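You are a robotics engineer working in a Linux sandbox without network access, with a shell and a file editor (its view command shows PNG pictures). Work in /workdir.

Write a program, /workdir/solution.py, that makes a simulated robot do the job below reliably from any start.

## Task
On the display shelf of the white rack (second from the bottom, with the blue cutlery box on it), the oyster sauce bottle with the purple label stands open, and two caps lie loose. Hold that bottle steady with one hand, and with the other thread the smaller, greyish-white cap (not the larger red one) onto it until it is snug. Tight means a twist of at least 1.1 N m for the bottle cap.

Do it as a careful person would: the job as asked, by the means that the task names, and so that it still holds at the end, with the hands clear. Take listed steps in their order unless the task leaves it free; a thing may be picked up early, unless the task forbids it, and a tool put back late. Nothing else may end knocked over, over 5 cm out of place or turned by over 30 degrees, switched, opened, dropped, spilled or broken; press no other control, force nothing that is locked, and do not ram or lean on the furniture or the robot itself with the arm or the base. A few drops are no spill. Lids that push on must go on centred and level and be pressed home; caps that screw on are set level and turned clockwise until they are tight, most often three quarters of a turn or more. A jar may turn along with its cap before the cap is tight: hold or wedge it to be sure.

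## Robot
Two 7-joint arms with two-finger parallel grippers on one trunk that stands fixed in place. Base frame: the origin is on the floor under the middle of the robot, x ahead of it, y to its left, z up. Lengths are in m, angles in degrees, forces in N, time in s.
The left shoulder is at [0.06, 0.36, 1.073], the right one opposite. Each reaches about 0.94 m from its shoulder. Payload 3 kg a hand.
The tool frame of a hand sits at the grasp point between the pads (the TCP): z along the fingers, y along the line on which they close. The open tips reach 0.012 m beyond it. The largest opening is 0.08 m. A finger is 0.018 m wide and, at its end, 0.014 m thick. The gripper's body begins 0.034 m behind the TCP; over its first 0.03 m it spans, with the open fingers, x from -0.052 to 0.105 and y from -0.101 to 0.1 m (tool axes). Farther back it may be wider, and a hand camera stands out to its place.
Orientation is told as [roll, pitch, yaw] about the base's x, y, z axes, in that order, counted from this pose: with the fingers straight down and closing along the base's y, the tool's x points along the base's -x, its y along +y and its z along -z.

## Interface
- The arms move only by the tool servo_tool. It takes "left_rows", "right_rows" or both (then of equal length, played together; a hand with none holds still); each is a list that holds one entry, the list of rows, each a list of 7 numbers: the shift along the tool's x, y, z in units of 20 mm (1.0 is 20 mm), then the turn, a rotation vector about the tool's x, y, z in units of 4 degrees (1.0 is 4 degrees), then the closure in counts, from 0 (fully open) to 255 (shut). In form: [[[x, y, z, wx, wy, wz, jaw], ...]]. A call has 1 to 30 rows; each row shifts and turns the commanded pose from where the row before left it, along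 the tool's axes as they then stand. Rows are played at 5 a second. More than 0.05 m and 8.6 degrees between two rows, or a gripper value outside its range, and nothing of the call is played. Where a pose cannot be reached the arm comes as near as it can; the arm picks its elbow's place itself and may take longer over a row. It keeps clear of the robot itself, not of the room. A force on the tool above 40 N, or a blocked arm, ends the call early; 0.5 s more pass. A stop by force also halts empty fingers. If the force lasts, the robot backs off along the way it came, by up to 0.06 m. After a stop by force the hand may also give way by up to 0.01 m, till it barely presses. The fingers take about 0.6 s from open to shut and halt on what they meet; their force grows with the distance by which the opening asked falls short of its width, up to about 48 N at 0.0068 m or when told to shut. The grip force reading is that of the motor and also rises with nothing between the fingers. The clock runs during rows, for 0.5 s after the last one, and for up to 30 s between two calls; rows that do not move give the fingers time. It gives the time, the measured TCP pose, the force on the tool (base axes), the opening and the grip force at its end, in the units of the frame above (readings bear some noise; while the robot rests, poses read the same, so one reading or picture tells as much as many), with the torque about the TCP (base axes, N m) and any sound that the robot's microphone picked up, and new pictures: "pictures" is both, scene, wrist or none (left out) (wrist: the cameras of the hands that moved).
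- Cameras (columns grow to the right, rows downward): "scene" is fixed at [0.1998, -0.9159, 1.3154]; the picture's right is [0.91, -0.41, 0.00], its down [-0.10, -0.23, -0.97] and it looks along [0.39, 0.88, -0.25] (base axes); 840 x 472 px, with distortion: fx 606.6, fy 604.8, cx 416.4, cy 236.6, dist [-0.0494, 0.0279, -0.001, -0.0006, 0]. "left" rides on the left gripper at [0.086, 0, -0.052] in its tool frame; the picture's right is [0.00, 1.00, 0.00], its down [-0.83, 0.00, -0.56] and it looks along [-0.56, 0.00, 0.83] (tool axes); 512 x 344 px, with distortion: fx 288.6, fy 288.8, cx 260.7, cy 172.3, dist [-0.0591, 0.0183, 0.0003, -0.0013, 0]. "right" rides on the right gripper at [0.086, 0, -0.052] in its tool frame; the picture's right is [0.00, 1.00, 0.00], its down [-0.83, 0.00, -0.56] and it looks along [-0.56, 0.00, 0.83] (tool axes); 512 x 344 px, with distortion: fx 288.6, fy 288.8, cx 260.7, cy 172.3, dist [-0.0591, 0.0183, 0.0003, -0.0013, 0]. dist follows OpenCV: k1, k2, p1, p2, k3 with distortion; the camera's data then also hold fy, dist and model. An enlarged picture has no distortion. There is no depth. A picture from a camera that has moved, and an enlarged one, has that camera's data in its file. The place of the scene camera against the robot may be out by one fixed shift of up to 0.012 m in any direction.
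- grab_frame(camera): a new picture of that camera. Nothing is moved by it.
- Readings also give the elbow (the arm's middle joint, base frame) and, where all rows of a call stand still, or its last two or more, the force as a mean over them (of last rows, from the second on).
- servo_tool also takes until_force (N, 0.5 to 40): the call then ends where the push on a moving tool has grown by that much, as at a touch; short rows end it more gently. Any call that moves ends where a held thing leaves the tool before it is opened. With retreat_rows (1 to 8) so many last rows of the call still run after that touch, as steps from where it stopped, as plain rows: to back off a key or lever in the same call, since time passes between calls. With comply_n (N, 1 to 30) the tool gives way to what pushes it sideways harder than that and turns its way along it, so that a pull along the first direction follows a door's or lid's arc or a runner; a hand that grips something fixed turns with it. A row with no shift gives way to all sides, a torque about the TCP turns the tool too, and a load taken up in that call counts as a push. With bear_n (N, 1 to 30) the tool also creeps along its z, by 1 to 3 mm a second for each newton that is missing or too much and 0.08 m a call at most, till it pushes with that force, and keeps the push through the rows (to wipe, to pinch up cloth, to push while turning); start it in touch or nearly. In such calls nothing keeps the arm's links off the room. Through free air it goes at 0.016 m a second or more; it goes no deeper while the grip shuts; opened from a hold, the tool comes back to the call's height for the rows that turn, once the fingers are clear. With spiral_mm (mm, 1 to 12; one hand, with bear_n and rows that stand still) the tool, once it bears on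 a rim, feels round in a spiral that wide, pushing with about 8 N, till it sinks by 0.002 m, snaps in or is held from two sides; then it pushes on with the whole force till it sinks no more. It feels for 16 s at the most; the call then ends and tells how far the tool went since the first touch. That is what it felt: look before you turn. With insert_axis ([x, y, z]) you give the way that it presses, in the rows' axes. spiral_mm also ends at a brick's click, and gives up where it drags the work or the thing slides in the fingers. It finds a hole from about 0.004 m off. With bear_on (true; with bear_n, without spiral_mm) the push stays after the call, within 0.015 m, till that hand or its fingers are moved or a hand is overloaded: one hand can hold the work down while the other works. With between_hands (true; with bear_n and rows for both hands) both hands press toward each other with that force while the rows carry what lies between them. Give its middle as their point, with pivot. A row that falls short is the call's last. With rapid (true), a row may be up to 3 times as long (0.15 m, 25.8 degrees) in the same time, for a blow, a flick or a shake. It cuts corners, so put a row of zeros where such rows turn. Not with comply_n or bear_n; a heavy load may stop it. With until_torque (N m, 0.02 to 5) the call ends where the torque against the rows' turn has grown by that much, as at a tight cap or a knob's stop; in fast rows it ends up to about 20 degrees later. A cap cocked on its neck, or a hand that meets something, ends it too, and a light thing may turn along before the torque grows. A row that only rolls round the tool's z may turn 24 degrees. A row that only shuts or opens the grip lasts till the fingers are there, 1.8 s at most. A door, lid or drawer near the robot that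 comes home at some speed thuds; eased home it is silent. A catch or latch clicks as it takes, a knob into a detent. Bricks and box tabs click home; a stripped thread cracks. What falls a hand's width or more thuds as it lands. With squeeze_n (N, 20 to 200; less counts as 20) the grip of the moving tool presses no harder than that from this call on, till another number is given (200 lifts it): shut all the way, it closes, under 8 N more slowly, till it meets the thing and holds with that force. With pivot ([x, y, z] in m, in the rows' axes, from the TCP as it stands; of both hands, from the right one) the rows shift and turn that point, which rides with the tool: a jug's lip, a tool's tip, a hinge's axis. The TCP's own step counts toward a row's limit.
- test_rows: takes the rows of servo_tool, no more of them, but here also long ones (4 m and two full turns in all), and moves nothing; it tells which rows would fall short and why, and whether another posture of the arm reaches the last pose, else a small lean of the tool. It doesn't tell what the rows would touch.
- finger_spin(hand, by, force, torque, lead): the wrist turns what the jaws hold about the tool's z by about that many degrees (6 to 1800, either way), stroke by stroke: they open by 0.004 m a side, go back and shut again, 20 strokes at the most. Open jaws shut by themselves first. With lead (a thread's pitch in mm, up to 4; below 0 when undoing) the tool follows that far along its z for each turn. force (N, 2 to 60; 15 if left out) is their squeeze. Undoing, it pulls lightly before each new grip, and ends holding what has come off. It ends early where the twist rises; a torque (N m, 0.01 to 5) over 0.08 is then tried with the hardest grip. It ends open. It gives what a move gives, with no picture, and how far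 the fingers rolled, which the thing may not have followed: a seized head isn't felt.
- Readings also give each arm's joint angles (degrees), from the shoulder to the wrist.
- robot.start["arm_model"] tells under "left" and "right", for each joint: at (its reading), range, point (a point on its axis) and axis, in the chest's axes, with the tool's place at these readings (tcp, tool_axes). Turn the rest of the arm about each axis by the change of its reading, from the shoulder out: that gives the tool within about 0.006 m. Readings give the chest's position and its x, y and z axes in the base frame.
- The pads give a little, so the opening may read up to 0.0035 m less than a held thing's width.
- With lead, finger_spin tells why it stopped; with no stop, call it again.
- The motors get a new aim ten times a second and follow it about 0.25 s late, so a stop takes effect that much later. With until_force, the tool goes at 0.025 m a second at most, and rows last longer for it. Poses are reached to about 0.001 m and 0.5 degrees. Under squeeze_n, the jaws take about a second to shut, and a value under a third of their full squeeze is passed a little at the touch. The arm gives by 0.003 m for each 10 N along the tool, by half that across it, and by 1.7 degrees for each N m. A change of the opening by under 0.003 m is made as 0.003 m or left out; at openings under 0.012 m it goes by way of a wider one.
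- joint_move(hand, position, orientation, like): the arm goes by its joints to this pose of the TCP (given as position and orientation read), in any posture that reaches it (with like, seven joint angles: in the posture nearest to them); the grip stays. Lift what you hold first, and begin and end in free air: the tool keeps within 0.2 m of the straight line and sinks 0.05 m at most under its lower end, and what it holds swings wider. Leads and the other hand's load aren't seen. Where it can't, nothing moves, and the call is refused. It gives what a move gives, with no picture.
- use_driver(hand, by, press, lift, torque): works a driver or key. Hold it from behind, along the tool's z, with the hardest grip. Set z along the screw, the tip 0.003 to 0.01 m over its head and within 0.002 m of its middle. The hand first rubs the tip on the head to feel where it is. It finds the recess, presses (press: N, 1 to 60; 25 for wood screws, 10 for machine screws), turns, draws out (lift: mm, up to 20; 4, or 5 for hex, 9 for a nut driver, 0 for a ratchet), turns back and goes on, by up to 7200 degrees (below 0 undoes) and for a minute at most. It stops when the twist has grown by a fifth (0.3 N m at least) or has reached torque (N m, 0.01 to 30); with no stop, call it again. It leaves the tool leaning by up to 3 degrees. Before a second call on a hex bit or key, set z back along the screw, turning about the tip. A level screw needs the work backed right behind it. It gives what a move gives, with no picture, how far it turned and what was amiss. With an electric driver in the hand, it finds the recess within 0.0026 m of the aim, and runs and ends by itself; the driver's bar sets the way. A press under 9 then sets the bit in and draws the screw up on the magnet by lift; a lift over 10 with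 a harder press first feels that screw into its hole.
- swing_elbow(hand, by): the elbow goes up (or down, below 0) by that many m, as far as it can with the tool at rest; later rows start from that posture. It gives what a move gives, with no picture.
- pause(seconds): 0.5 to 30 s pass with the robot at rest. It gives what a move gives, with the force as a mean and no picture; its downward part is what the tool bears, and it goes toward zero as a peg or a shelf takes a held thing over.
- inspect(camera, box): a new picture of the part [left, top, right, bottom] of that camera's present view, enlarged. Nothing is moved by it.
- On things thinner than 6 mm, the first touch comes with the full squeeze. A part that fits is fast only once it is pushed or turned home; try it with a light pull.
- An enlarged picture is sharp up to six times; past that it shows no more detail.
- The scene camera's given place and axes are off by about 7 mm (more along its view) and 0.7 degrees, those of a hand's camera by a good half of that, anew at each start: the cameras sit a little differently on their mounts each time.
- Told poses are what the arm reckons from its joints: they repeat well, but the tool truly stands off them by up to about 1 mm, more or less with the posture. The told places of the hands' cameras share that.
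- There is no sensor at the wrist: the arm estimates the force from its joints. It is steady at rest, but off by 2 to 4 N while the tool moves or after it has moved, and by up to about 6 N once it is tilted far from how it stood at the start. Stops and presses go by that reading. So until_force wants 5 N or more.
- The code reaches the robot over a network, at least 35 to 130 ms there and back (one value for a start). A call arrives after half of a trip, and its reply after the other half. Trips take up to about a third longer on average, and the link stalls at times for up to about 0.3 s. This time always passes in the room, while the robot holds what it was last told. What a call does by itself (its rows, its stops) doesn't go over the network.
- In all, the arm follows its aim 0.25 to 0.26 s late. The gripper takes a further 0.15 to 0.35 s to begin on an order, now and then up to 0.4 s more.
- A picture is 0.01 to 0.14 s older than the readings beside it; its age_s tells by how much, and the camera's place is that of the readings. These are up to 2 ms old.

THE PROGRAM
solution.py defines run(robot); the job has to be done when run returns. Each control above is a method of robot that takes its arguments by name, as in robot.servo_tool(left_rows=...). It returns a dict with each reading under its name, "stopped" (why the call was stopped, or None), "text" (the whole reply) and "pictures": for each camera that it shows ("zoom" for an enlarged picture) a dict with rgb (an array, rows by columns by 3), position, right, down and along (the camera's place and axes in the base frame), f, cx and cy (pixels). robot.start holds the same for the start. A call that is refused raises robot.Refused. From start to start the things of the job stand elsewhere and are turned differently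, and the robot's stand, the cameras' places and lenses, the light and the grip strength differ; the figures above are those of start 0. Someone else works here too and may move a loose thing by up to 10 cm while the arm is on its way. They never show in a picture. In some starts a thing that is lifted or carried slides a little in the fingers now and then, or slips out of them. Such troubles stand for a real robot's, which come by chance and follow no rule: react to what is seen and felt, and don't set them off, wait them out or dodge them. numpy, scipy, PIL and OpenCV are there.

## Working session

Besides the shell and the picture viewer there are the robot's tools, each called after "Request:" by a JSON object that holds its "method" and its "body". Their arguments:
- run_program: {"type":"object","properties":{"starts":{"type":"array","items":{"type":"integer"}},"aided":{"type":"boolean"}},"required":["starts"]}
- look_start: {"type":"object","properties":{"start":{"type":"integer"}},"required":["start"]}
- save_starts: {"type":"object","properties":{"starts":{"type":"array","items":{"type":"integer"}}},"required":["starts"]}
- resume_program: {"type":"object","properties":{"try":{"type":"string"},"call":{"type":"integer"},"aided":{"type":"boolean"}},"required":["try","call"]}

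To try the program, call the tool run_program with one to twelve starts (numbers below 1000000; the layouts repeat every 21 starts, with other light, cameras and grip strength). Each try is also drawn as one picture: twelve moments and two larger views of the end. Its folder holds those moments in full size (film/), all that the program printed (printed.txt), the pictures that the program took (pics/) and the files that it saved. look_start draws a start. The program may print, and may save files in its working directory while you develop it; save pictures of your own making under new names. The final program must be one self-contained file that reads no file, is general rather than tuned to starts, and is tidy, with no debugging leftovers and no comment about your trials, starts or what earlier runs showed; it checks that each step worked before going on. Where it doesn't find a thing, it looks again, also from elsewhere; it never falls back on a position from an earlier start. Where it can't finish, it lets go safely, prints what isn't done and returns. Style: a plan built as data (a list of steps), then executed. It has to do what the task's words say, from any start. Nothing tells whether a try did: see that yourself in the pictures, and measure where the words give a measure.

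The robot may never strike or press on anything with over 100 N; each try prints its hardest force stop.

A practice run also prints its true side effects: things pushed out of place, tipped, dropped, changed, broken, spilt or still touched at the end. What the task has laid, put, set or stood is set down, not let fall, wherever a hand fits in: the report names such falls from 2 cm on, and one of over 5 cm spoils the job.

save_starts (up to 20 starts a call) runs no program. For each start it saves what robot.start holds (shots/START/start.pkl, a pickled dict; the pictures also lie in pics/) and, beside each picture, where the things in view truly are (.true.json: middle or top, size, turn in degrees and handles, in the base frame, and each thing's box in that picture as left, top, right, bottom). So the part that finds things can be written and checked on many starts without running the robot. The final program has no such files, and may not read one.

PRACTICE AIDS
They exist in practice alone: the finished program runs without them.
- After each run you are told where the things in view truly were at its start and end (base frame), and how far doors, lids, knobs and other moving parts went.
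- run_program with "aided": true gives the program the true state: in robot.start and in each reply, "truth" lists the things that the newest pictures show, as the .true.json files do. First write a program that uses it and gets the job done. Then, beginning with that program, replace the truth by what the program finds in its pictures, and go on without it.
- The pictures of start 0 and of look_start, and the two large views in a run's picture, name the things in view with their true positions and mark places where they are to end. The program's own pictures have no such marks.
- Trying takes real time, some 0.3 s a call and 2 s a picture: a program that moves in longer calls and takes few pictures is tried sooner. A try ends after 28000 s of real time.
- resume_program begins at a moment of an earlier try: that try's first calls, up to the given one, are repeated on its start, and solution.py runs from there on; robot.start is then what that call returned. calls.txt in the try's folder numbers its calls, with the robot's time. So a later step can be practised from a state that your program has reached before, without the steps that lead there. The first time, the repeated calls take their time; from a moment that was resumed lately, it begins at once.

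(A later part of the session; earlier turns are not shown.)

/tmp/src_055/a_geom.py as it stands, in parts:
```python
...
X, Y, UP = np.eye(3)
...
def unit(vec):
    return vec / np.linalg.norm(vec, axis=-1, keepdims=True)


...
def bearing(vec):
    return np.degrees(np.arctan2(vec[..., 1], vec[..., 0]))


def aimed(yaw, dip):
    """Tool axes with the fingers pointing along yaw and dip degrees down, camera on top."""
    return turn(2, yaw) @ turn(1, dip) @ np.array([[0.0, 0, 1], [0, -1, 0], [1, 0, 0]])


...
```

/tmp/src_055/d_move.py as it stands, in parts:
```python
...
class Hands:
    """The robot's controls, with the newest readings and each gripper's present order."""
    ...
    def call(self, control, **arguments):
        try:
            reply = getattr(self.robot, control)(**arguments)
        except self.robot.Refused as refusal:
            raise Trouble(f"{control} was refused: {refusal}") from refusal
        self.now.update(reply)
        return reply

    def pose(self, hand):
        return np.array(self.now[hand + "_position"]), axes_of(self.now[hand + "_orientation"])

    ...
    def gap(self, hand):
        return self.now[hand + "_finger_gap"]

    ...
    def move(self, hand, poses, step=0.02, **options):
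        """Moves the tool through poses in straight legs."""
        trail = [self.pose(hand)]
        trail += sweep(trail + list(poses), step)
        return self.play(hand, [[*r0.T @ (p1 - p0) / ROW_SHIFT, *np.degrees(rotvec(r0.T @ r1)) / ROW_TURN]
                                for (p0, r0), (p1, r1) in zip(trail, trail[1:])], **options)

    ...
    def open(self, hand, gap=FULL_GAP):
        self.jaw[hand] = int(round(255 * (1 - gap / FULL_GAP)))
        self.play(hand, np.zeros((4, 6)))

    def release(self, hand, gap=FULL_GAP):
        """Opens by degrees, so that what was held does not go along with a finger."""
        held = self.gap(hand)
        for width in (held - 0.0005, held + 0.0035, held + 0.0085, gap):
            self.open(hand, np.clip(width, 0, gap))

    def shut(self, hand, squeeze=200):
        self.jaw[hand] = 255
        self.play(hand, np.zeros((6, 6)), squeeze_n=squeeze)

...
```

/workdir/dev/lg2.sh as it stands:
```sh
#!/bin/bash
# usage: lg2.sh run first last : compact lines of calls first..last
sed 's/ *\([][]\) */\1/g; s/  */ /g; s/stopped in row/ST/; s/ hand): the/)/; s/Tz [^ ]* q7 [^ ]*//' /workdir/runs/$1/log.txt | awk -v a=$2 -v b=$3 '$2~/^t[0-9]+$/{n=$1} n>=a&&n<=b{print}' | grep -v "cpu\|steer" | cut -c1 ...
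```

```bash
cd /workdir && cat > dev/peek.py <<'E'
def run(robot):
    s=robot.start
    def show(s):
        print([ (h,s[h+'_position'],s[h+'_finger_gap'],s[h+'_contact_force']) for h in('left','right') if s[h+'_finger_gap']<.07],s['stopped'],[(t['centre'],t['tilt']) for t in s.get('truth',[]) if t['name']=='oyster sauce bottle' and t['centre'][2]<1.15])
    show(s); show(robot.servo_tool(right_rows=[[[0]*6+[255]]],pictures='both'))
E
cp dev/peek.py solution.py; dev/lg2.sh 033_start77 1 20; dev/lg2.sh 042_start153 59 73; dev/lg2.sh 053_start204 78 96
```

```text
 1 t217 servo r{'squeeze_n': 200}[0.8154 -0.1362 0.9724]gap 0.0322/0.0799 g45 F[-1.1 0.2 0.] sc 0.79 b ([0.819, -0.137, 0.891], 176.0, 0) c ([0.739, 0.014, 0.831], 150.0, 90) 
 2 t219 servo r[0.8154 -0.1368 0.9865]gap 0.0314/0.0799 g45 F[-1.4 -0.6 -0.6] sc 0.61 b ([0.818, -0.137, 0.892], 177.0, 0) c ([0.739, 0.014, 0.831], 150.0, 90) 
 3 t220 servo r{'until_force': 8}[0.8155 -0.1359 0.9852]gap 0.0314/0.0799 g45 F[-1.1 -1.1 0.1] sc 0.65 b ([0.818, -0.137, 0.891], 177.0, 0) c ([0.739, 0.014, 0.831], 150.0, 90) ST 5 (right) 
 4 t222 servo r[0.8145 -0.1361 0.9854]gap 0.0317/0.0799 g6 F[-0.7 -1.5 3.1] sc 0.62 b ([0.817, -0.137, 0.891], 177.0, 0) c ([0.739, 0.014, 0.831], 150.0, 90) 
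 5 t224 servo r[0.8151 -0.1369 0.9841]gap 0.0348/0.0799 g0 F[-1.6 -1.1 0.3] sc 0.66 b ([0.817, -0.136, 0.891], 177.0, 0) c ([0.739, 0.014, 0.831], 150.0, 90) 
 6 t226 servo r[0.8151 -0.1369 0.9841]gap 0.0398/0.0799 g0 F[-1.5 -1.4 0.4] sc 0.66 b ([0.817, -0.136, 0.89], 177.0, 0) c ([0.739, 0.014, 0.831], 150.0, 90) 
 7 t227 servo r[0.8151 -0.1369 0.9841]gap 0.0600/0.0799 g0 F[-1.5 -1.6 0.4] sc 0.66 b ([0.817, -0.136, 0.89], 177.0, 0) c ([0.739, 0.014, 0.831], 150.0, 90) 
 8 t228 servo r[0.8158 -0.137 0.9716]gap 0.0600/0.0799 g0 F[-1. -0.7 1.] sc 0.80 b ([0.817, -0.136, 0.89], 177.0, 0) c ([0.739, 0.014, 0.831], 150.0, 90) 
 9 t231 servo r{'squeeze_n': 200}[0.8157 -0.1369 0.9717]gap 0.0322/0.0799 g45 F[-1.1 -0.6 1.2] sc 0.81 b ([0.817, -0.137, 0.891], 177.0, 0) c ([0.739, 0.014, 0.831], 150.0, 90) 
 10 t232 servo r[0.815 -0.1358 0.9872]gap 0.0312/0.0799 g45 F[-1.2 -0.5 -1.7] sc 0.61 b ([0.816, -0.136, 0.891], 179.0, 0) c ([0.739, 0.014, 0.831], 150.0, 90) 
 11 t233 servo r{'until_force': 8}[0.8144 -0.136 0.9868]gap 0.0312/0.0799 g45 F[-2.1 -0.5 -3.3] sc 0.61 b ([0.816, -0.136, 0.891], 179.0, 0) c ([0.739, 0.014, 0.831], 150.0, 90) ST 4 (right)
 12 t235 servo r[0.8147 -0.136 0.9869]gap 0.0312/0.0799 g45 F[-1.9 -0.4 -4.7] sc 0.58 b ([0.816, -0.136, 0.891], 179.0, 0) c ([0.739, 0.014, 0.831], 150.0, 90) 
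 13 t236 servo r[0.8149 -0.1362 0.9866]gap 0.0353/0.0799 g0 F[-1.7 -0.6 -0.7] sc 0.62 b ([0.816, -0.136, 0.89], 179.0, 0) c ([0.739, 0.014, 0.831], 150.0, 90) 
 14 t238 servo r[0.8149 -0.1361 0.9866]gap 0.0403/0.0799 g0 F[-1.6 -0.4 -0.7] sc 0.62 b ([0.816, -0.136, 0.89], 179.0, 0) c ([0.739, 0.014, 0.831], 150.0, 90) 
 15 t240 servo r[0.8149 -0.1361 0.9866]gap 0.0602/0.0799 g0 F[-1.7 -0.4 -0.9] sc 0.62 b ([0.816, -0.136, 0.89], 179.0, 0) c ([0.739, 0.014, 0.831], 150.0, 90) 
 16 t241 servo r[0.8155 -0.1369 0.9719]gap 0.0602/0.0799 g0 F[-1.8 0.3 0.1] sc 0.80 b ([0.816, -0.136, 0.89], 179.0, 0) c ([0.739, 0.014, 0.831], 150.0, 90) 
 17 t243 servo r{'squeeze_n': 200}[0.8154 -0.1369 0.9719]gap 0.0319/0.0799 g45 F[-1.9 0.6 0.3] sc 0.80 b ([0.816, -0.137, 0.891], 179.0, 0) c ([0.739, 0.014, 0.831], 150.0, 90) 
 18 t244 servo r[0.815 -0.1354 0.9858]gap 0.0319/0.0799 g45 F[-1.1 -0.4 -5.2] sc 0.66 b ([0.816, -0.136, 0.904], 179.0, 1) c ([0.739, 0.014, 0.831], 150.0, 90) 
 19 t246 swing r{'by': -0.015569714989464245}[0.8154 -0.1361 0.9866]gap 0.0319/0.0799 g45 F[-1.9 -0.4 -3.7] sc 0.60 b ([0.816, -0.136, 0.905], 179.0, 0) c ([0.739, 0.014, 0.831], 150.0, 90) 
 20 t247 servo r[0.7727 -0.1227 0.9864]gap 0.0319/0.0799 g45 F[-1.2 -0.4 -4.3] sc 0.62 b ([0.774, -0.123, 0.905], 179.0, 0) c ([0.739, 0.014, 0.831], 150.0, 90) 
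 59 t96 servo l[0.4731 0.0051 0.9714]gap 0.0799/0.0799 g0 F[0.7 -0.1 0.2] sc 1.93 b ([0.516, 0.001, 0.89], 158.0, 0) c ([0.57, 0.13, 0.807], -90.0, 0) 
 60 t97 servo l[0.5144 0.0031 0.9715]gap 0.0799/0.0799 g0 F[0. -0.4 -1.1] sc 1.21 b ([0.516, 0.001, 0.89], 158.0, 0) c ([0.57, 0.13, 0.807], -90.0, 0) 
 foot[0.5166 0.0032 0.8]
== bring the bottle out
 61 t100 servo l{'squeeze_n': 200}[0.5146 0.0028 0.9716]gap 0.0320/0.0799 g48 F[0.3 -0.2 -1.3] sc 1.22 b ([0.516, 0.002, 0.891], 158.0, 1) c ([0.57, 0.13, 0.807], -90.0, 0) 
 62 t101 servo l[0.5146 0.0038 0.9859]gap 0.0311/0.0799 g46 F[1.4 -0.4 -0.4] sc 1.00 b ([0.515, 0.003, 0.892], 157.0, 1) c ([0.57, 0.13, 0.807], -90.0, 0) 
 63 t103 servo l{'until_force': 8}[0.5136 0.0026 0.9844]gap 0.0311/0.0799 g47 F[1.7 0.2 -0.6] sc 1.06 b ([0.514, 0.002, 0.891], 157.0, 0) c ([0.57, 0.13, 0.807], -90.0, 0) ST 5 (left) force 
 64 t104 servo l[0.5137 0.0034 0.9848]gap 0.0311/0.0799 g47 F[1.9 -0.3 -0.6] sc 1.05 b ([0.514, 0.003, 0.891], 157.0, 0) c ([0.57, 0.13, 0.807], -90.0, 0) 
 65 t106 servo l[0.5137 0.0034 0.9848]gap 0.0342/0.0799 g0 F[1.8 0.1 -0.6] sc 1.05 b ([0.514, 0.002, 0.89], 157.0, 0) c ([0.57, 0.13, 0.807], -90.0, 0) 
 66 t107 servo l[0.5137 0.0034 0.9848]gap 0.0392/0.0799 g0 F[1.9 0.2 -0.6] sc 1.05 b ([0.514, 0.002, 0.89], 157.0, 0) c ([0.57, 0.13, 0.807], -90.0, 0) 
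 67 t109 servo l[0.5137 0.0034 0.9848]gap 0.0799/0.0799 g0 F[2. 0.2 -0.6] sc 1.05 b ([0.514, 0.002, 0.89], 157.0, 0) c ([0.57, 0.13, 0.807], -90.0, 0) 
 68 t111 servo l[0.4541 0.0062 0.9849]gap 0.0799/0.0799 g0 F[2.1 0.4 0.5] sc 1.60 b ([0.514, 0.002, 0.89], 157.0, 0) c ([0.57, 0.13, 0.807], -90.0, 0) 
 69 t111 grab_ l[0.4541 0.0062 0.9849]gap 0.0799/0.0799 g0 F[2.1 0.4 0.5] sc 1.60 b ([0.514, 0.002, 0.89], 157.0, 0) c ([0.57, 0.13, 0.807], -90.0, 0) 
 find_bottle[0.5147 0.0038 0.8]
 70 t114 servo l[0.5117 0.0038 0.9704]gap 0.0799/0.0799 g0 F[2.1 -0.7 0.] sc 1.25 b ([0.514, 0.002, 0.89], 157.0, 0) c ([0.57, 0.13, 0.807], -90.0, 0) 
 71 t116 servo l{'squeeze_n': 200}[0.5117 0.0038 0.9705]gap 0.0320/0.0799 g47 F[2.3 -1.5 0.2] sc 1.25 b ([0.514, 0.003, 0.891], 157.0, 1) c ([0.57, 0.13, 0.807], -90.0, 0) 
 72 t118 servo l[0.5118 0.004 0.9872]gap 0.0320/0.0799 g47 F[2.6 -0.3 -4.8] sc 1.05 b ([0.514, 0.003, 0.907], 157.0, 1) c ([0.57, 0.13, 0.807], -90.0, 0) 
 73 t119 servo l[0.4693 0.0053 0.9863]gap 0.0320/0.0799 g48 F[2.1 0.4 -3.9] sc 1.56 b ([0.472, 0.004, 0.907], 157.0, 1) c ([0.57, 0.13, 0.807], -90.0, 0) 
 78 t128 servo l{'squeeze_n': 200}[0.7908 -0.0644 0.9719]gap 0.0315/0.0800 g44 F[0. 0.4 0.8] sc 0.96 b ([0.792, -0.065, 0.891], -53.0, 1) c ([0.739, -0.186, 0.831], 150.0, 90) 
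 79 t130 servo l[0.7914 -0.0649 0.9861]gap 0.0315/0.0800 g45 F[0.7 0.6 -4.2] sc 0.60 b ([0.792, -0.066, 0.905], -53.0, 1) c ([0.739, -0.186, 0.831], 150.0, 90) 
 80 t131 swing l{'by': 0.01513630017635581}[0.7915 -0.0648 0.9864]gap 0.0315/0.0800 g45 F[0.9 0.8 -3.5] sc 0.61 b ([0.793, -0.066, 0.905], -53.0, 1) c ([0.739, -0.186, 0.831], 150.0, 90) 
 81 t132 servo l[0.7653 -0.0654 0.9867]gap 0.0315/0.0800 g45 F[0.3 1.2 -4.5] sc 0.60 b ([0.766, -0.066, 0.903], -52.0, 0) c ([0.739, -0.186, 0.831], 150.0, 90) 
 82 t133 servo l[0.7398 -0.0664 0.9854]gap 0.0315/0.0800 g45 F[-0.2 -0.3 -3.5] sc 0.62 b ([0.741, -0.067, 0.902], -52.0, 0) c ([0.739, -0.186, 0.831], 150.0, 90) 
 83 t135 servo l[0.7076 -0.0922 0.9869]gap 0.0315/0.0800 g45 F[1.1 1.1 -4.5] sc 0.58 b ([0.708, -0.093, 0.903], -63.0, 0) c ([0.739, -0.186, 0.831], 150.0, 90) 
 84 t136 servo l[0.6755 -0.1175 0.9865]gap 0.0315/0.0800 g45 F[0.3 0.3 -4.3] sc 0.62 b ([0.677, -0.118, 0.902], -73.0, 0) c ([0.739, -0.186, 0.831], 150.0, 90) 
 85 t138 servo l[0.6421 -0.1444 0.9875]gap 0.0315/0.0800 g46 F[0.8 -0.1 -4.8] sc 0.57 b ([0.643, -0.145, 0.904], -83.0, 0) c ([0.739, -0.186, 0.831], 150.0, 90) 
 86 t140 servo l[0.6136 -0.1786 0.9858]gap 0.0315/0.0800 g45 F[1. -1. -4.8] sc 0.56 b ([0.614, -0.179, 0.902], -91.0, 0) c ([0.739, -0.186, 0.831], 150.0, 90) 
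 87 t142 servo l[0.5851 -0.2122 0.9863]gap 0.0315/0.0800 g45 F[1.7 -1.2 -3.9] sc 0.58 b ([0.586, -0.213, 0.902], -97.0, 0) c ([0.739, -0.186, 0.831], 150.0, 90) 
 88 t143 servo l[0.5551 -0.2467 0.9873]gap 0.0315/0.0800 g46 F[1.8 -0.9 -4.] sc 0.60 b ([0.556, -0.248, 0.903], -105.0, 0) c ([0.57, -0.07, 0.807], -90.0, 0) 
 89 t145 servo l[0.5173 -0.262 0.9862]gap 0.0315/0.0800 g45 F[0.7 -0.1 -5.3] sc 0.54 b ([0.518, -0.264, 0.902], -111.0, 0) c ([0.57, -0.07, 0.807], -90.0, 0) 
 90 t146 servo l[0.4779 -0.2789 0.9856]gap 0.0315/0.0800 g45 F[1.7 0.1 -4.] sc 0.53 b ([0.478, -0.28, 0.902], -118.0, 0) c ([0.57, -0.07, 0.807], -90.0, 0) 
 91 t148 servo l[0.44 -0.294 0.9866]gap 0.0315/0.0800 g45 F[1.4 -0.9 -5.2] sc 0.61 b ([0.44, -0.295, 0.903], -124.0, 0) c ([0.57, -0.07, 0.807], -90.0, 0) 
 92 t150 servo l[0.4008 -0.3095 0.9868]gap 0.0315/0.0800 g45 F[1.9 -1.2 -5.1] sc 0.68 b ([0.401, -0.311, 0.903], -130.0, 0) c ([0.57, -0.07, 0.807], -90.0, 0) 
 93 t151 servo l[0.3678 -0.3056 1.0206]gap 0.0311/0.0800 g45 F[1.7 -1.6 -5.1] sc 0.74 b ([0.368, -0.306, 0.931], -131.0, 0) c None 
 94 t153 servo l[0.2985 -0.2972 1.0915]gap 0.0311/0.0800 g45 F[1.3 -1. -4.9] sc 0.99 b ([0.299, -0.298, 1.002], -132.0, 0) c None 
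== hold the bottle steady
 95 t156 servo r[0.3004 -0.3027 0.98]gap 0.0800/0.0311 g0 F[2. 1.6 -0.4] sc 0.83 b ([0.3, -0.298, 1.002], -132.0, 0) c ([0.57, -0.07, 0.807], -90.0, 0) 
 96 t158 servo r{'squeeze_n': 200}[0.3005 -0.3029 0.9799]gap 0.0538/0.0311 g45 F[1.8 1.7 -0.3] sc 0.83 b ([0.3, -0.298, 1.002], -132.0, 0) c ([0.57, -0.07, 0.807], -90.0, 0) 
```

Request:
{"method": "resume_program", "body": {"try": "055_start230", "call": 59, "aided": true}}

```text
start 230: the program ran to its end; ended at 98 s after 1 calls; force stops 0; side effects: oyster is still touched; picture: runs/057_start230/film.png
truly, at the start (base frame, m): oyster sauce bottle middle [0.738, -0.029, 0.89], turned -27.0 degrees; magnetic price tag middle [0.697, 0.2, 1.215], turned -90.0 degrees; magnetic price tag middle [0.697, -0.204, 1.215], turned -90.0 degrees; magnetic price tag middle [0.697, 0.082, 1.215], turned -90.0 degrees; magnetic price tag middle [0.697, -0.036, 1.215], turned -90.0 degrees; light soy sauce bottle middle [0.785, 0.196, 1.357], turned -77.0 degrees; oyster sauce bottle middle [0.783, -0.271, 1.326], turned -89.0 degrees; dark soy sauce bottle middle [0.788, 0.085, 1.357], turned -89.0 degrees; oyster sauce bottle middle [0.786, -0.158, 1.326], turned -100.0 degrees; sugar jar middle [0.789, -0.391, 1.283], turned -88.0 degrees; jar lid middle [0.789, -0.391, 1.324], turned -88.0 degrees; rice vinegar bottle middle [0.784, -0.04, 1.357], turned -77.0 degrees; light soy sauce bottle middle [0.896, 0.203, 1.357], turned -93.0 degrees; msg seasoning jar middle [0.783, -0.508, 1.307], turned -85.0 degrees; dark soy sauce bottle middle [0.895, 0.079, 1.357], turned -92.0 degrees; jar lid middle [0.77, -0.3, 0.81], turned -90.0 degrees
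truly, at the end (base frame, m): oyster sauce bottle middle [0.693, -0.031, 0.906], turned -27.0 degrees; magnetic price tag middle [0.697, 0.002, 0.772], turned -90.0 degrees; bottle cap middle [0.82, -0.02, 0.807], turned -90.0 degrees; magnetic price tag middle [0.697, -0.036, 1.215], turned -90.0 degrees; magnetic price tag middle [0.697, 0.082, 1.215], turned -90.0 degrees; magnetic price tag middle [0.697, -0.204, 1.215], turned -90.0 degrees; magnetic price tag middle [0.697, 0.2, 1.215], turned -90.0 degrees; jar lid middle [0.77, -0.3, 0.81], turned -90.0 degrees; magnetic price tag middle [0.697, -0.282, 0.762], turned -90.0 degrees; display cutlery box lid middle [0.886, 0.226, 0.868], turned to -0.0 degrees (shut 0.0, open 110.0); bottle cap middle [0.989, -0.136, 0.831], turned 150.0 degrees; rice vinegar bottle middle [0.784, -0.04, 1.357], turned -77.0 degrees; oyster sauce bottle middle [0.786, -0.158, 1.326], turned -100.0 degrees; light soy sauce bottle middle [0.933, -0.234, 0.831], turned 150.0 degrees; cutlery box middle [0.886, 0.226, 0.831], turned -85.0 degrees; dark soy sauce bottle middle [0.788, 0.085, 1.357], turned -89.0 degrees
truly, parts that move: display cutlery box lid turns from 0 (shut) to 110 (open) degrees: -0 at the start, -0 to -0 on the way, -0 at the end
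[('right', [0.6903, -0.0305, 0.9844], 0.0319, [3.2, 1.5, -6.4])] None [([0.693, -0.031, 0.906], 1)]
[('right', [0.6904, -0.0305, 0.9847], 0.0319, [2.7, 1.5, -6.1])] None [([0.693, -0.031, 0.906], 1)]
```

Request:
{"method": "resume_program", "body": {"try": "055_start230", "call": 60, "aided": true}}

```text
start 230: the program ran to its end; ended at 100 s after 1 calls; force stops 0; side effects: oyster is still touched; picture: runs/058_start230/film.png
truly, at the start (base frame, m): oyster sauce bottle middle [0.738, -0.029, 0.89], turned -27.0 degrees; magnetic price tag middle [0.697, 0.2, 1.215], turned -90.0 degrees; magnetic price tag middle [0.697, -0.204, 1.215], turned -90.0 degrees; magnetic price tag middle [0.697, 0.082, 1.215], turned -90.0 degrees; magnetic price tag middle [0.697, -0.036, 1.215], turned -90.0 degrees; light soy sauce bottle middle [0.785, 0.196, 1.357], turned -77.0 degrees; oyster sauce bottle middle [0.783, -0.271, 1.326], turned -89.0 degrees; dark soy sauce bottle middle [0.788, 0.085, 1.357], turned -89.0 degrees; oyster sauce bottle middle [0.786, -0.158, 1.326], turned -100.0 degrees; sugar jar middle [0.789, -0.391, 1.283], turned -88.0 degrees; jar lid middle [0.789, -0.391, 1.324], turned -88.0 degrees; rice vinegar bottle middle [0.784, -0.04, 1.357], turned -77.0 degrees; light soy sauce bottle middle [0.896, 0.203, 1.357], turned -93.0 degrees; msg seasoning jar middle [0.783, -0.508, 1.307], turned -85.0 degrees; dark soy sauce bottle middle [0.895, 0.079, 1.357], turned -92.0 degrees; jar lid middle [0.77, -0.3, 0.81], turned -90.0 degrees
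truly, at the end (base frame, m): oyster sauce bottle middle [0.657, -0.032, 0.907], turned -27.0 degrees; magnetic price tag middle [0.697, 0.002, 0.772], turned -90.0 degrees; magnetic price tag middle [0.697, -0.036, 1.215], turned -90.0 degrees; bottle cap middle [0.82, -0.02, 0.807], turned -90.0 degrees; magnetic price tag middle [0.697, 0.082, 1.215], turned -90.0 degrees; magnetic price tag middle [0.697, -0.204, 1.215], turned -90.0 degrees; magnetic price tag middle [0.697, 0.2, 1.215], turned -90.0 degrees; jar lid middle [0.77, -0.3, 0.81], turned -90.0 degrees; display cutlery box lid middle [0.886, 0.226, 0.868], turned to -0.0 degrees (shut 0.0, open 110.0); rice vinegar bottle middle [0.784, -0.04, 1.357], turned -77.0 degrees; oyster sauce bottle middle [0.786, -0.158, 1.326], turned -100.0 degrees; light soy sauce bottle middle [0.933, -0.234, 0.831], turned 150.0 degrees; cutlery box middle [0.886, 0.226, 0.831], turned -85.0 degrees; bottle cap middle [0.989, -0.136, 0.831], turned 150.0 degrees; dark soy sauce bottle middle [0.788, 0.085, 1.357], turned -89.0 degrees; oyster sauce bottle middle [0.783, -0.271, 1.326], turned -89.0 degrees
truly, parts that move: display cutlery box lid turns from 0 (shut) to 110 (open) degrees: -0 at the start, -0 to -0 on the way, -0 at the end
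[('right', [0.6548, -0.0312, 0.9855], 0.0319, [1.4, 0.6, -6.3])] None [([0.657, -0.032, 0.907], 1)]
[('right', [0.655, -0.0313, 0.9852], 0.0319, [1.4, 0.7, -6.4])] None [([0.657, -0.032, 0.907], 1)]
```

```bash
cd /workdir && cat src/a_geom.py src/d_move.py > solution.py && cat >> solution.py <<'E'

def run(robot):
    H=Hands(robot); h='right'
    def tr():
        t=[t for t in H.now['truth'] if t['name']=='oyster sauce bottle' and t['centre'][2]<1.15][0]; return t['centre'],t['tilt']
    p,R=H.pose(h); print(p,R[:,2])
    for z in (.174,.170,.166,.163,.160,.157,.154,.150,.145,.14,.13):
        H.move(h,[(p*[1,1,0]+(0.8+z)*UP,R)],0.005); H.shut(h,200); g=H.gap(h); t=tr()
        print('%.3f'%(H.pose(h)[0][2]-.8),g,H.now[h+'_grip_force'],H.now[h+'_contact_force'],t)
        H.release(h,0.06)
E
dev/lg.sh 055_start133 "== bring the bottle" 3 2>/dev/null; tail -14 runs/034_start133/calls.txt; cat runs/034_start133/printed.txt
```

```text
58 84.7 s servo_tool
59 85.9 s servo_tool
60 87.2 s servo_tool
61 90.3 s servo_tool
62 92.8 s servo_tool
63 95.6 s servo_tool
64 96.9 s servo_tool
65 98.3 s servo_tool
66 99.7 s servo_tool
67 101.0 s servo_tool
68 102.8 s servo_tool
69 105.5 s servo_tool
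70 107.0 s servo_tool
71 108.0 s servo_tool
Could not hold the bottle steady: stopped in row 11 (right hand): the held thing left the tool; the commanded pose is now the measured one
Not done: hold the bottle steady; find the cap; pick up the cap; set the cap on the bottle; run the cap down its thread; tighten the cap
```

Request:
{"method": "resume_program", "body": {"try": "056_start230", "call": 54, "aided": true}}

```text
start 230: the program ran to its end; ended at 199 s after 66 calls; force stops 0; side effects: none; picture: runs/059_start230/film.png
truly, at the start (base frame, m): oyster sauce bottle middle [0.738, -0.029, 0.89], turned -27.0 degrees; magnetic price tag middle [0.697, 0.2, 1.215], turned -90.0 degrees; magnetic price tag middle [0.697, -0.204, 1.215], turned -90.0 degrees; magnetic price tag middle [0.697, 0.082, 1.215], turned -90.0 degrees; magnetic price tag middle [0.697, -0.036, 1.215], turned -90.0 degrees; light soy sauce bottle middle [0.785, 0.196, 1.357], turned -77.0 degrees; oyster sauce bottle middle [0.783, -0.271, 1.326], turned -89.0 degrees; dark soy sauce bottle middle [0.788, 0.085, 1.357], turned -89.0 degrees; oyster sauce bottle middle [0.786, -0.158, 1.326], turned -100.0 degrees; sugar jar middle [0.789, -0.391, 1.283], turned -88.0 degrees; jar lid middle [0.789, -0.391, 1.324], turned -88.0 degrees; rice vinegar bottle middle [0.784, -0.04, 1.357], turned -77.0 degrees; light soy sauce bottle middle [0.896, 0.203, 1.357], turned -93.0 degrees; msg seasoning jar middle [0.783, -0.508, 1.307], turned -85.0 degrees; dark soy sauce bottle middle [0.895, 0.079, 1.357], turned -92.0 degrees; jar lid middle [0.77, -0.3, 0.81], turned -90.0 degrees
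truly, at the end (base frame, m): oyster sauce bottle middle [0.737, -0.028, 0.89], turned -27.0 degrees; bottle cap middle [0.82, -0.02, 0.807], turned -90.0 degrees; magnetic price tag middle [0.697, 0.002, 0.772], turned -90.0 degrees; magnetic price tag middle [0.697, -0.036, 1.215], turned -90.0 degrees; bottle cap middle [0.989, -0.136, 0.831], turned 150.0 degrees; jar lid middle [0.77, -0.3, 0.81], turned -90.0 degrees; display cutlery box lid middle [0.886, 0.226, 0.868], turned to -0.0 degrees (shut 0.0, open 110.0); magnetic price tag middle [0.697, 0.082, 1.215], turned -90.0 degrees; magnetic price tag middle [0.697, -0.282, 0.762], turned -90.0 degrees; light soy sauce bottle middle [0.933, -0.234, 0.831], turned 150.0 degrees; cutlery box middle [0.886, 0.226, 0.831], turned -85.0 degrees; magnetic price tag middle [0.697, -0.204, 1.215], turned -90.0 degrees; magnetic price tag middle [0.697, 0.2, 1.215], turned -90.0 degrees; oyster sauce bottle middle [0.786, -0.158, 1.326], turned -100.0 degrees; rice vinegar bottle middle [0.784, -0.04, 1.357], turned -77.0 degrees; jar lid middle [0.85, -0.426, 0.888], turned -92.0 degrees
truly, parts that move: display cutlery box lid turns from 0 (shut) to 110 (open) degrees: -0 at the start, -0 to -0 on the way, -0 at the end
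[ 0.7378 -0.0283  0.972 ] [ 0.85453012 -0.15104293 -0.49695504]
0.174 0.0319 37.0 [0.7, 1.2, 0.3] ([0.738, -0.029, 0.891], 0)
0.170 0.0322 37.2 [0.9, -2.1, -2.3] ([0.738, -0.028, 0.891], 0)
0.166 0.0325 36.5 [-0.6, -0.4, -1.8] ([0.738, -0.028, 0.891], 0)
0.162 0.0335 37.3 [2.2, 1.1, -0.7] ([0.738, -0.029, 0.89], 0)
0.160 0.0341 36.9 [0.7, -0.1, -0.9] ([0.738, -0.028, 0.891], 0)
0.157 0.035 37.0 [-0.3, 0.4, -0.3] ([0.738, -0.028, 0.891], 0)
0.154 0.036 37.0 [1.7, 0.4, -2.4] ([0.738, -0.028, 0.891], 0)
0.150 0.0372 37.1 [2.2, 0.6, -1.1] ([0.738, -0.028, 0.891], 0)
0.145 0.0384 37.5 [0.7, 2.3, -1.2] ([0.738, -0.028, 0.891], 0)
0.140 0.04 37.9 [0.2, 1.0, -1.1] ([0.738, -0.028, 0.891], 0)
0.130 0.0428 36.6 [-0.6, 0.8, 0.6] ([0.737, -0.028, 0.891], 0)
```

```bash
cd /workdir && cat src/a_geom.py src/d_move.py > solution.py && cat >> solution.py <<'E'

def run(robot):
    H=Hands(robot); h='right'
    def tr():
        t=[t for t in H.now['truth'] if t['name']=='oyster sauce bottle' and t['centre'][2]<1.15][0]; return t['centre'],t['tilt']
    p,R=H.pose(h); w=unit(R[:,2]*[1,1,0]); print(p,R[:,2])
    for z in (.170,.163):
      for d in (-.006,0,.004,.007,.010,.013,.016):
        H.move(h,[(p*[1,1,0]+(0.8+z)*UP+d*w,R)],0.003,until_force=6); H.shut(h,200); g=H.gap(h); t=tr()
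        print('z %.3f d %.3f'%(H.pose(h)[0][2]-.8,d),'axis in tool %.4f'%((np.array(t[0])-H.pose(h)[0])@w),g,H.now[h+'_grip_force'],H.now[h+'_contact_force'],t)
        if z==.17 and d==.01: H.call('inspect',camera='right',box=[150,150,370,330])
        H.release(h,0.06)
        if t[1]>4: return
E
```

```text
(no output)
```

Request:
{"method": "resume_program", "body": {"try": "056_start230", "call": 54, "aided": true}}

```text
start 230: the program ran to its end; ended at 232 s after 85 calls; force stops 0; side effects: oyster is still touched; picture: runs/060_start230/film.png
truly, at the start (base frame, m): oyster sauce bottle middle [0.738, -0.029, 0.89], turned -27.0 degrees; magnetic price tag middle [0.697, 0.2, 1.215], turned -90.0 degrees; magnetic price tag middle [0.697, -0.204, 1.215], turned -90.0 degrees; magnetic price tag middle [0.697, 0.082, 1.215], turned -90.0 degrees; magnetic price tag middle [0.697, -0.036, 1.215], turned -90.0 degrees; light soy sauce bottle middle [0.785, 0.196, 1.357], turned -77.0 degrees; oyster sauce bottle middle [0.783, -0.271, 1.326], turned -89.0 degrees; dark soy sauce bottle middle [0.788, 0.085, 1.357], turned -89.0 degrees; oyster sauce bottle middle [0.786, -0.158, 1.326], turned -100.0 degrees; sugar jar middle [0.789, -0.391, 1.283], turned -88.0 degrees; jar lid middle [0.789, -0.391, 1.324], turned -88.0 degrees; rice vinegar bottle middle [0.784, -0.04, 1.357], turned -77.0 degrees; light soy sauce bottle middle [0.896, 0.203, 1.357], turned -93.0 degrees; msg seasoning jar middle [0.783, -0.508, 1.307], turned -85.0 degrees; dark soy sauce bottle middle [0.895, 0.079, 1.357], turned -92.0 degrees; jar lid middle [0.77, -0.3, 0.81], turned -90.0 degrees
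truly, at the end (base frame, m): oyster sauce bottle middle [0.738, -0.028, 0.891], turned -33.0 degrees; bottle cap middle [0.82, -0.02, 0.807], turned -90.0 degrees; magnetic price tag middle [0.697, 0.002, 0.772], turned -90.0 degrees; magnetic price tag middle [0.697, -0.036, 1.215], turned -90.0 degrees; magnetic price tag middle [0.697, 0.082, 1.215], turned -90.0 degrees; bottle cap middle [0.989, -0.136, 0.831], turned 150.0 degrees; display cutlery box lid middle [0.886, 0.226, 0.868], turned to -0.0 degrees (shut 0.0, open 110.0); jar lid middle [0.77, -0.3, 0.81], turned -90.0 degrees; magnetic price tag middle [0.697, -0.204, 1.215], turned -90.0 degrees; light soy sauce bottle middle [0.933, -0.234, 0.831], turned 150.0 degrees; cutlery box middle [0.886, 0.226, 0.831], turned -85.0 degrees; magnetic price tag middle [0.697, -0.282, 0.762], turned -90.0 degrees; magnetic price tag middle [0.697, 0.2, 1.215], turned -90.0 degrees; oyster sauce bottle middle [0.786, -0.158, 1.326], turned -100.0 degrees; rice vinegar bottle middle [0.784, -0.04, 1.357], turned -77.0 degrees; dark soy sauce bottle middle [0.788, 0.085, 1.357], turned -89.0 degrees
truly, parts that move: display cutlery box lid turns from 0 (shut) to 110 (open) degrees: -0 at the start, -0 to -0 on the way, -0 at the end
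[ 0.7378 -0.0283  0.972 ] [ 0.85453012 -0.15104293 -0.49695504]
z 0.170 d -0.006 axis in tool 0.0055 0.0322 37.4 [1.9, 0.5, -0.6] ([0.738, -0.029, 0.891], 0)
z 0.170 d 0.000 axis in tool 0.0007 0.0322 37.0 [-1.1, -0.1, -2.2] ([0.738, -0.028, 0.891], 0)
z 0.170 d 0.004 axis in tool -0.0038 0.0322 37.2 [-0.1, 1.2, -0.6] ([0.738, -0.028, 0.89], 0)
z 0.170 d 0.007 axis in tool -0.0069 0.0319 37.2 [1.5, 1.5, -0.4] ([0.738, -0.028, 0.891], 0)
z 0.169 d 0.010 axis in tool -0.0098 0.0316 36.9 [0.2, -0.6, -0.6] ([0.738, -0.028, 0.891], 0)
z 0.170 d 0.013 axis in tool -0.0128 0.0304 37.1 [-1.7, 0.9, -1.8] ([0.738, -0.028, 0.891], 0)
z 0.171 d 0.016 axis in tool -0.0181 0.026 37.0 [-1.1, 0.1, -3.4] ([0.736, -0.028, 0.891], 0)
z 0.169 d -0.006 axis in tool -0.0131 0.031 37.3 [1.1, 1.1, 1.0] ([0.735, -0.028, 0.891], 0)
z 0.162 d 0.000 axis in tool -0.0019 0.0329 37.1 [1.3, 0.1, -1.1] ([0.736, -0.028, 0.891], 0)
z 0.163 d 0.004 axis in tool -0.0058 0.0322 36.9 [0.3, -0.2, -2.2] ([0.736, -0.028, 0.891], 0)
z 0.163 d 0.007 axis in tool -0.0097 0.0319 37.4 [-0.3, 0.4, -0.8] ([0.735, -0.028, 0.891], 0)
z 0.163 d 0.010 axis in tool -0.0124 0.0313 36.8 [-0.9, 0.2, -0.6] ([0.735, -0.028, 0.891], 0)
z 0.164 d 0.013 axis in tool -0.0147 0.0298 36.5 [-1.0, 2.3, -1.4] ([0.736, -0.027, 0.891], 0)
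z 0.163 d 0.016 axis in tool -0.0158 0.0301 36.7 [-2.6, 0.8, -2.8] ([0.739, -0.028, 0.891], 1)
```

```bash
cd /workdir && cat > dev/exp16.py <<'E'

def run(robot):
    H=Hands(robot); h='right'
    def show(n):
        t=[t for t in H.now['truth'] if t['name']=='oyster sauce bottle' and t['centre'][2]<1.15][0]
        print(n,'t%.1f'%H.now['clock'],H.pose(h)[0],H.gap(h),H.now[h+'_contact_force'],t['centre'],t['tilt'],(H.now['stopped'] or '')[:50])
    p,R=H.pose(h); w=unit(R[:,2]*[1,1,0])
    p=p+DEEP*w-LOWER*UP
    if DEEP or LOWER: H.move(h,[(p,R)],0.01)
    H.shut(h,200); show('shut')
    H.move(h,[(p+0.0165*UP,R)],0.005); show('lift')
    for k in (1,2):
        H.move(h,[(p+0.0165*UP-0.022*k*w*2,R)] if k==1 else [(p+0.0165*UP,R)],STEP); show('move')
        if H.gap(h)<0.02: break
E
cat src/a_geom.py src/d_move.py dev/exp16.py > solution.py; echo "DEEP,LOWER,STEP=0,0,0.01" >> solution.py
```

```text
(no output)
```

Request:
{"method": "resume_program", "body": {"try": "056_start233", "call": 55, "aided": true}}

```text
start 233: the program ran to its end; ended at 99 s after 4 calls; force stops 0; side effects: oyster is still touched; picture: runs/061_start233/film.png
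truly, at the start (base frame, m): oyster sauce bottle middle [0.456, -0.51, 0.89], turned -31.0 degrees; magnetic price tag middle [0.384, -0.531, 1.215], turned -135.0 degrees; magnetic price tag middle [0.503, -0.412, 1.215], turned -135.0 degrees; magnetic price tag middle [0.253, -0.663, 1.215], turned -135.0 degrees; oyster sauce bottle middle [0.48, -0.561, 1.326], turned -145.0 degrees; magnetic price tag middle [0.586, -0.329, 1.215], turned -135.0 degrees; oyster sauce bottle middle [0.398, -0.639, 1.326], turned -134.0 degrees; rice vinegar bottle middle [0.562, -0.476, 1.357], turned -122.0 degrees; sugar jar middle [0.316, -0.728, 1.283], turned -133.0 degrees; magnetic price tag middle [0.169, -0.746, 1.215], turned -135.0 degrees; oyster sauce bottle middle [0.559, -0.636, 1.326], turned -135.0 degrees; magnetic price tag middle [0.67, -0.245, 1.215], turned -135.0 degrees; dark soy sauce bottle middle [0.652, -0.391, 1.357], turned -134.0 degrees; jar lid middle [0.368, -0.65, 0.81], turned -135.0 degrees; magnetic price tag middle [0.329, -0.586, 0.762], turned -135.0 degrees; magnetic price tag middle [0.53, -0.385, 0.772], turned -135.0 degrees
truly, at the end (base frame, m): oyster sauce bottle middle [0.466, -0.509, 0.891], turned -23.0 degrees; bottle cap middle [0.601, -0.488, 0.807], turned -135.0 degrees; magnetic price tag middle [0.384, -0.531, 1.215], turned -135.0 degrees; magnetic price tag middle [0.503, -0.412, 1.215], turned -135.0 degrees; magnetic price tag middle [0.53, -0.385, 0.772], turned -135.0 degrees; light soy sauce bottle middle [0.53, -0.719, 0.831], turned 105.0 degrees; bottle cap middle [0.639, -0.689, 0.831], turned 105.0 degrees; magnetic price tag middle [0.586, -0.329, 1.215], turned -135.0 degrees; oyster sauce bottle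 middle [0.48, -0.561, 1.326], turned -145.0 degrees; magnetic price tag middle [0.253, -0.663, 1.215], turned -135.0 degrees; oyster sauce bottle middle [0.398, -0.639, 1.326], turned -134.0 degrees; oyster sauce bottle middle [0.559, -0.636, 1.326], turned -135.0 degrees; rice vinegar bottle middle [0.562, -0.476, 1.357], turned -122.0 degrees; magnetic price tag middle [0.67, -0.245, 1.215], turned -135.0 degrees; sugar jar middle [0.316, -0.728, 1.283], turned -133.0 degrees; dark soy sauce bottle middle [0.652, -0.391, 1.357], turned -134.0 degrees
truly, parts that move: display cutlery box lid turns from 0 (shut) to 110 (open) degrees: -0 at the start, -0 to -0 on the way, -0 at the end
shut t94.3 [ 0.4546 -0.5093  0.9708] 0.0323 [-1.7, 1.8, 0.0] [0.456, -0.51, 0.891] 0 
lift t95.7 [ 0.4541 -0.5091  0.9873] 0.0323 [-2.9, 1.3, -4.6] [0.456, -0.51, 0.907] 0 
move t97.3 [ 0.4111 -0.5112  0.9867] 0.0304 [0.0, 1.9, -1.2] [0.423, -0.511, 0.891] 0 
move t98.9 [ 0.4545 -0.5094  0.9868] 0.0304 [-3.7, 2.5, -2.3] [0.466, -0.509, 0.891] 0
```

```bash
cd /workdir && cat src/a_geom.py src/d_move.py dev/exp16.py > solution.py; echo "DEEP,LOWER,STEP=0.005,0.010,0.005" >> solution.py
```

```text
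(no output)
```

Request:
{"method": "resume_program", "body": {"try": "056_start233", "call": 55, "aided": true}}

```text
start 233: the program ran to its end; ended at 101 s after 5 calls; force stops 0; side effects: oyster is still touched; picture: runs/062_start233/film.png
truly, at the start (base frame, m): oyster sauce bottle middle [0.456, -0.51, 0.89], turned -31.0 degrees; magnetic price tag middle [0.384, -0.531, 1.215], turned -135.0 degrees; magnetic price tag middle [0.503, -0.412, 1.215], turned -135.0 degrees; magnetic price tag middle [0.253, -0.663, 1.215], turned -135.0 degrees; oyster sauce bottle middle [0.48, -0.561, 1.326], turned -145.0 degrees; magnetic price tag middle [0.586, -0.329, 1.215], turned -135.0 degrees; oyster sauce bottle middle [0.398, -0.639, 1.326], turned -134.0 degrees; rice vinegar bottle middle [0.562, -0.476, 1.357], turned -122.0 degrees; sugar jar middle [0.316, -0.728, 1.283], turned -133.0 degrees; magnetic price tag middle [0.169, -0.746, 1.215], turned -135.0 degrees; oyster sauce bottle middle [0.559, -0.636, 1.326], turned -135.0 degrees; magnetic price tag middle [0.67, -0.245, 1.215], turned -135.0 degrees; dark soy sauce bottle middle [0.652, -0.391, 1.357], turned -134.0 degrees; jar lid middle [0.368, -0.65, 0.81], turned -135.0 degrees; magnetic price tag middle [0.329, -0.586, 0.762], turned -135.0 degrees; magnetic price tag middle [0.53, -0.385, 0.772], turned -135.0 degrees
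truly, at the end (base frame, m): oyster sauce bottle middle [0.457, -0.51, 0.907], turned -30.0 degrees; bottle cap middle [0.601, -0.488, 0.807], turned -135.0 degrees; magnetic price tag middle [0.53, -0.385, 0.772], turned -135.0 degrees; magnetic price tag middle [0.384, -0.531, 1.215], turned -135.0 degrees; magnetic price tag middle [0.503, -0.412, 1.215], turned -135.0 degrees; light soy sauce bottle middle [0.53, -0.719, 0.831], turned 105.0 degrees; bottle cap middle [0.639, -0.689, 0.831], turned 105.0 degrees; magnetic price tag middle [0.586, -0.329, 1.215], turned -135.0 degrees; oyster sauce bottle middle [0.48, -0.561, 1.326], turned -145.0 degrees; magnetic price tag middle [0.253, -0.663, 1.215], turned -135.0 degrees; oyster sauce bottle middle [0.398, -0.639, 1.326], turned -134.0 degrees; oyster sauce bottle middle [0.559, -0.636, 1.326], turned -135.0 degrees; rice vinegar bottle middle [0.562, -0.476, 1.357], turned -122.0 degrees; magnetic price tag middle [0.67, -0.245, 1.215], turned -135.0 degrees; jar lid middle [0.289, -0.853, 0.932], turned -149.0 degrees; sugar jar middle [0.316, -0.728, 1.283], turned -133.0 degrees
shut t94.9 [ 0.4595 -0.5081  0.9609] 0.0334 [-1.9, 2.2, 1.0] [0.456, -0.509, 0.891] 0 
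lift t96.3 [ 0.4596 -0.5101  0.9769] 0.0334 [-2.1, 1.7, -4.7] [0.456, -0.511, 0.907] 1 
move t98.6 [ 0.4161 -0.5118  0.9773] 0.0334 [-1.5, 1.9, -5.9] [0.413, -0.513, 0.907] 1 
move t101.0 [ 0.4601 -0.509   0.977 ] 0.0334 [-1.5, 1.8, -3.8] [0.457, -0.51, 0.907] 0
```

```bash
cd /workdir && cat src/a_geom.py src/d_move.py > solution.py && cat >> solution.py <<'E'

def run(robot):
    H=Hands(robot); h='right'
    def tr():
        t=[t for t in H.now['truth'] if t['name']=='oyster sauce bottle' and t['centre'][2]<1.15][0]; return np.array(t['centre']),t['tilt']
    p,R=H.pose(h); w=unit(R[:,2]*[1,1,0]); yaw=bearing(w)
    for dip in (30,10):
      R=aimed(yaw,dip); out=[]
      for z in (.158,.161,.163,.165,.167,.170,.173,.176,.178,.180,.182,.185):
        foot=tr()[0]*[1,1,0]+.8*UP
        H.move(h,[(foot+z*UP+0.001*R[:,2],R)],0.003); H.shut(h,200); g=H.gap(h); t=tr()
        out.append('%.1f:%.1f'%((H.pose(h)[0][2]-.001*R[2,2]-.8)*1000,g*1000))
        H.open(h,g+0.002); H.open(h,0.05)
        if t[1]>4: return
      print(dip,*out)
E
```

```text
(no output)
```

Request:
{"method": "resume_program", "body": {"try": "056_start230", "call": 54, "aided": true}}

```text
start 230: the program ran to its end; ended at 258 s after 96 calls; force stops 0; side effects: none; picture: runs/063_start230/film.png
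truly, at the start (base frame, m): oyster sauce bottle middle [0.738, -0.029, 0.89], turned -27.0 degrees; magnetic price tag middle [0.697, 0.2, 1.215], turned -90.0 degrees; magnetic price tag middle [0.697, -0.204, 1.215], turned -90.0 degrees; magnetic price tag middle [0.697, 0.082, 1.215], turned -90.0 degrees; magnetic price tag middle [0.697, -0.036, 1.215], turned -90.0 degrees; light soy sauce bottle middle [0.785, 0.196, 1.357], turned -77.0 degrees; oyster sauce bottle middle [0.783, -0.271, 1.326], turned -89.0 degrees; dark soy sauce bottle middle [0.788, 0.085, 1.357], turned -89.0 degrees; oyster sauce bottle middle [0.786, -0.158, 1.326], turned -100.0 degrees; sugar jar middle [0.789, -0.391, 1.283], turned -88.0 degrees; jar lid middle [0.789, -0.391, 1.324], turned -88.0 degrees; rice vinegar bottle middle [0.784, -0.04, 1.357], turned -77.0 degrees; light soy sauce bottle middle [0.896, 0.203, 1.357], turned -93.0 degrees; msg seasoning jar middle [0.783, -0.508, 1.307], turned -85.0 degrees; dark soy sauce bottle middle [0.895, 0.079, 1.357], turned -92.0 degrees; jar lid middle [0.77, -0.3, 0.81], turned -90.0 degrees
truly, at the end (base frame, m): oyster sauce bottle middle [0.738, -0.029, 0.89], turned -27.0 degrees; bottle cap middle [0.82, -0.02, 0.807], turned -90.0 degrees; magnetic price tag middle [0.697, 0.002, 0.772], turned -90.0 degrees; magnetic price tag middle [0.697, -0.036, 1.215], turned -90.0 degrees; magnetic price tag middle [0.697, 0.082, 1.215], turned -90.0 degrees; magnetic price tag middle [0.697, -0.204, 1.215], turned -90.0 degrees; bottle cap middle [0.989, -0.136, 0.831], turned 150.0 degrees; display cutlery box lid middle [0.886, 0.226, 0.868], turned to -0.0 degrees (shut 0.0, open 110.0); jar lid middle [0.77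, -0.3, 0.81], turned -90.0 degrees; magnetic price tag middle [0.697, 0.2, 1.215], turned -90.0 degrees; light soy sauce bottle middle [0.933, -0.234, 0.831], turned 150.0 degrees; cutlery box middle [0.886, 0.226, 0.831], turned -85.0 degrees; magnetic price tag middle [0.697, -0.282, 0.762], turned -90.0 degrees; rice vinegar bottle middle [0.784, -0.04, 1.357], turned -77.0 degrees; oyster sauce bottle middle [0.786, -0.158, 1.326], turned -100.0 degrees; dark soy sauce bottle middle [0.788, 0.085, 1.357], turned -89.0 degrees
truly, parts that move: display cutlery box lid turns from 0 (shut) to 110 (open) degrees: -0 at the start, -0 to -0 on the way, -0 at the end
30 158.0:34.7 160.7:33.8 162.6:33.2 165.3:32.9 167.3:32.2 170.3:32.2 173.2:31.9 176.0:31.9 178.2:31.9 179.9:31.6 181.9:31.6 185.2:31.3
10 158.3:34.1 160.6:33.5 163.7:32.9 164.6:32.5 167.2:32.2 169.4:32.2 174.0:31.9 175.7:31.9 177.8:31.6 179.6:31.6 182.3:31.3 185.9:31.3
```

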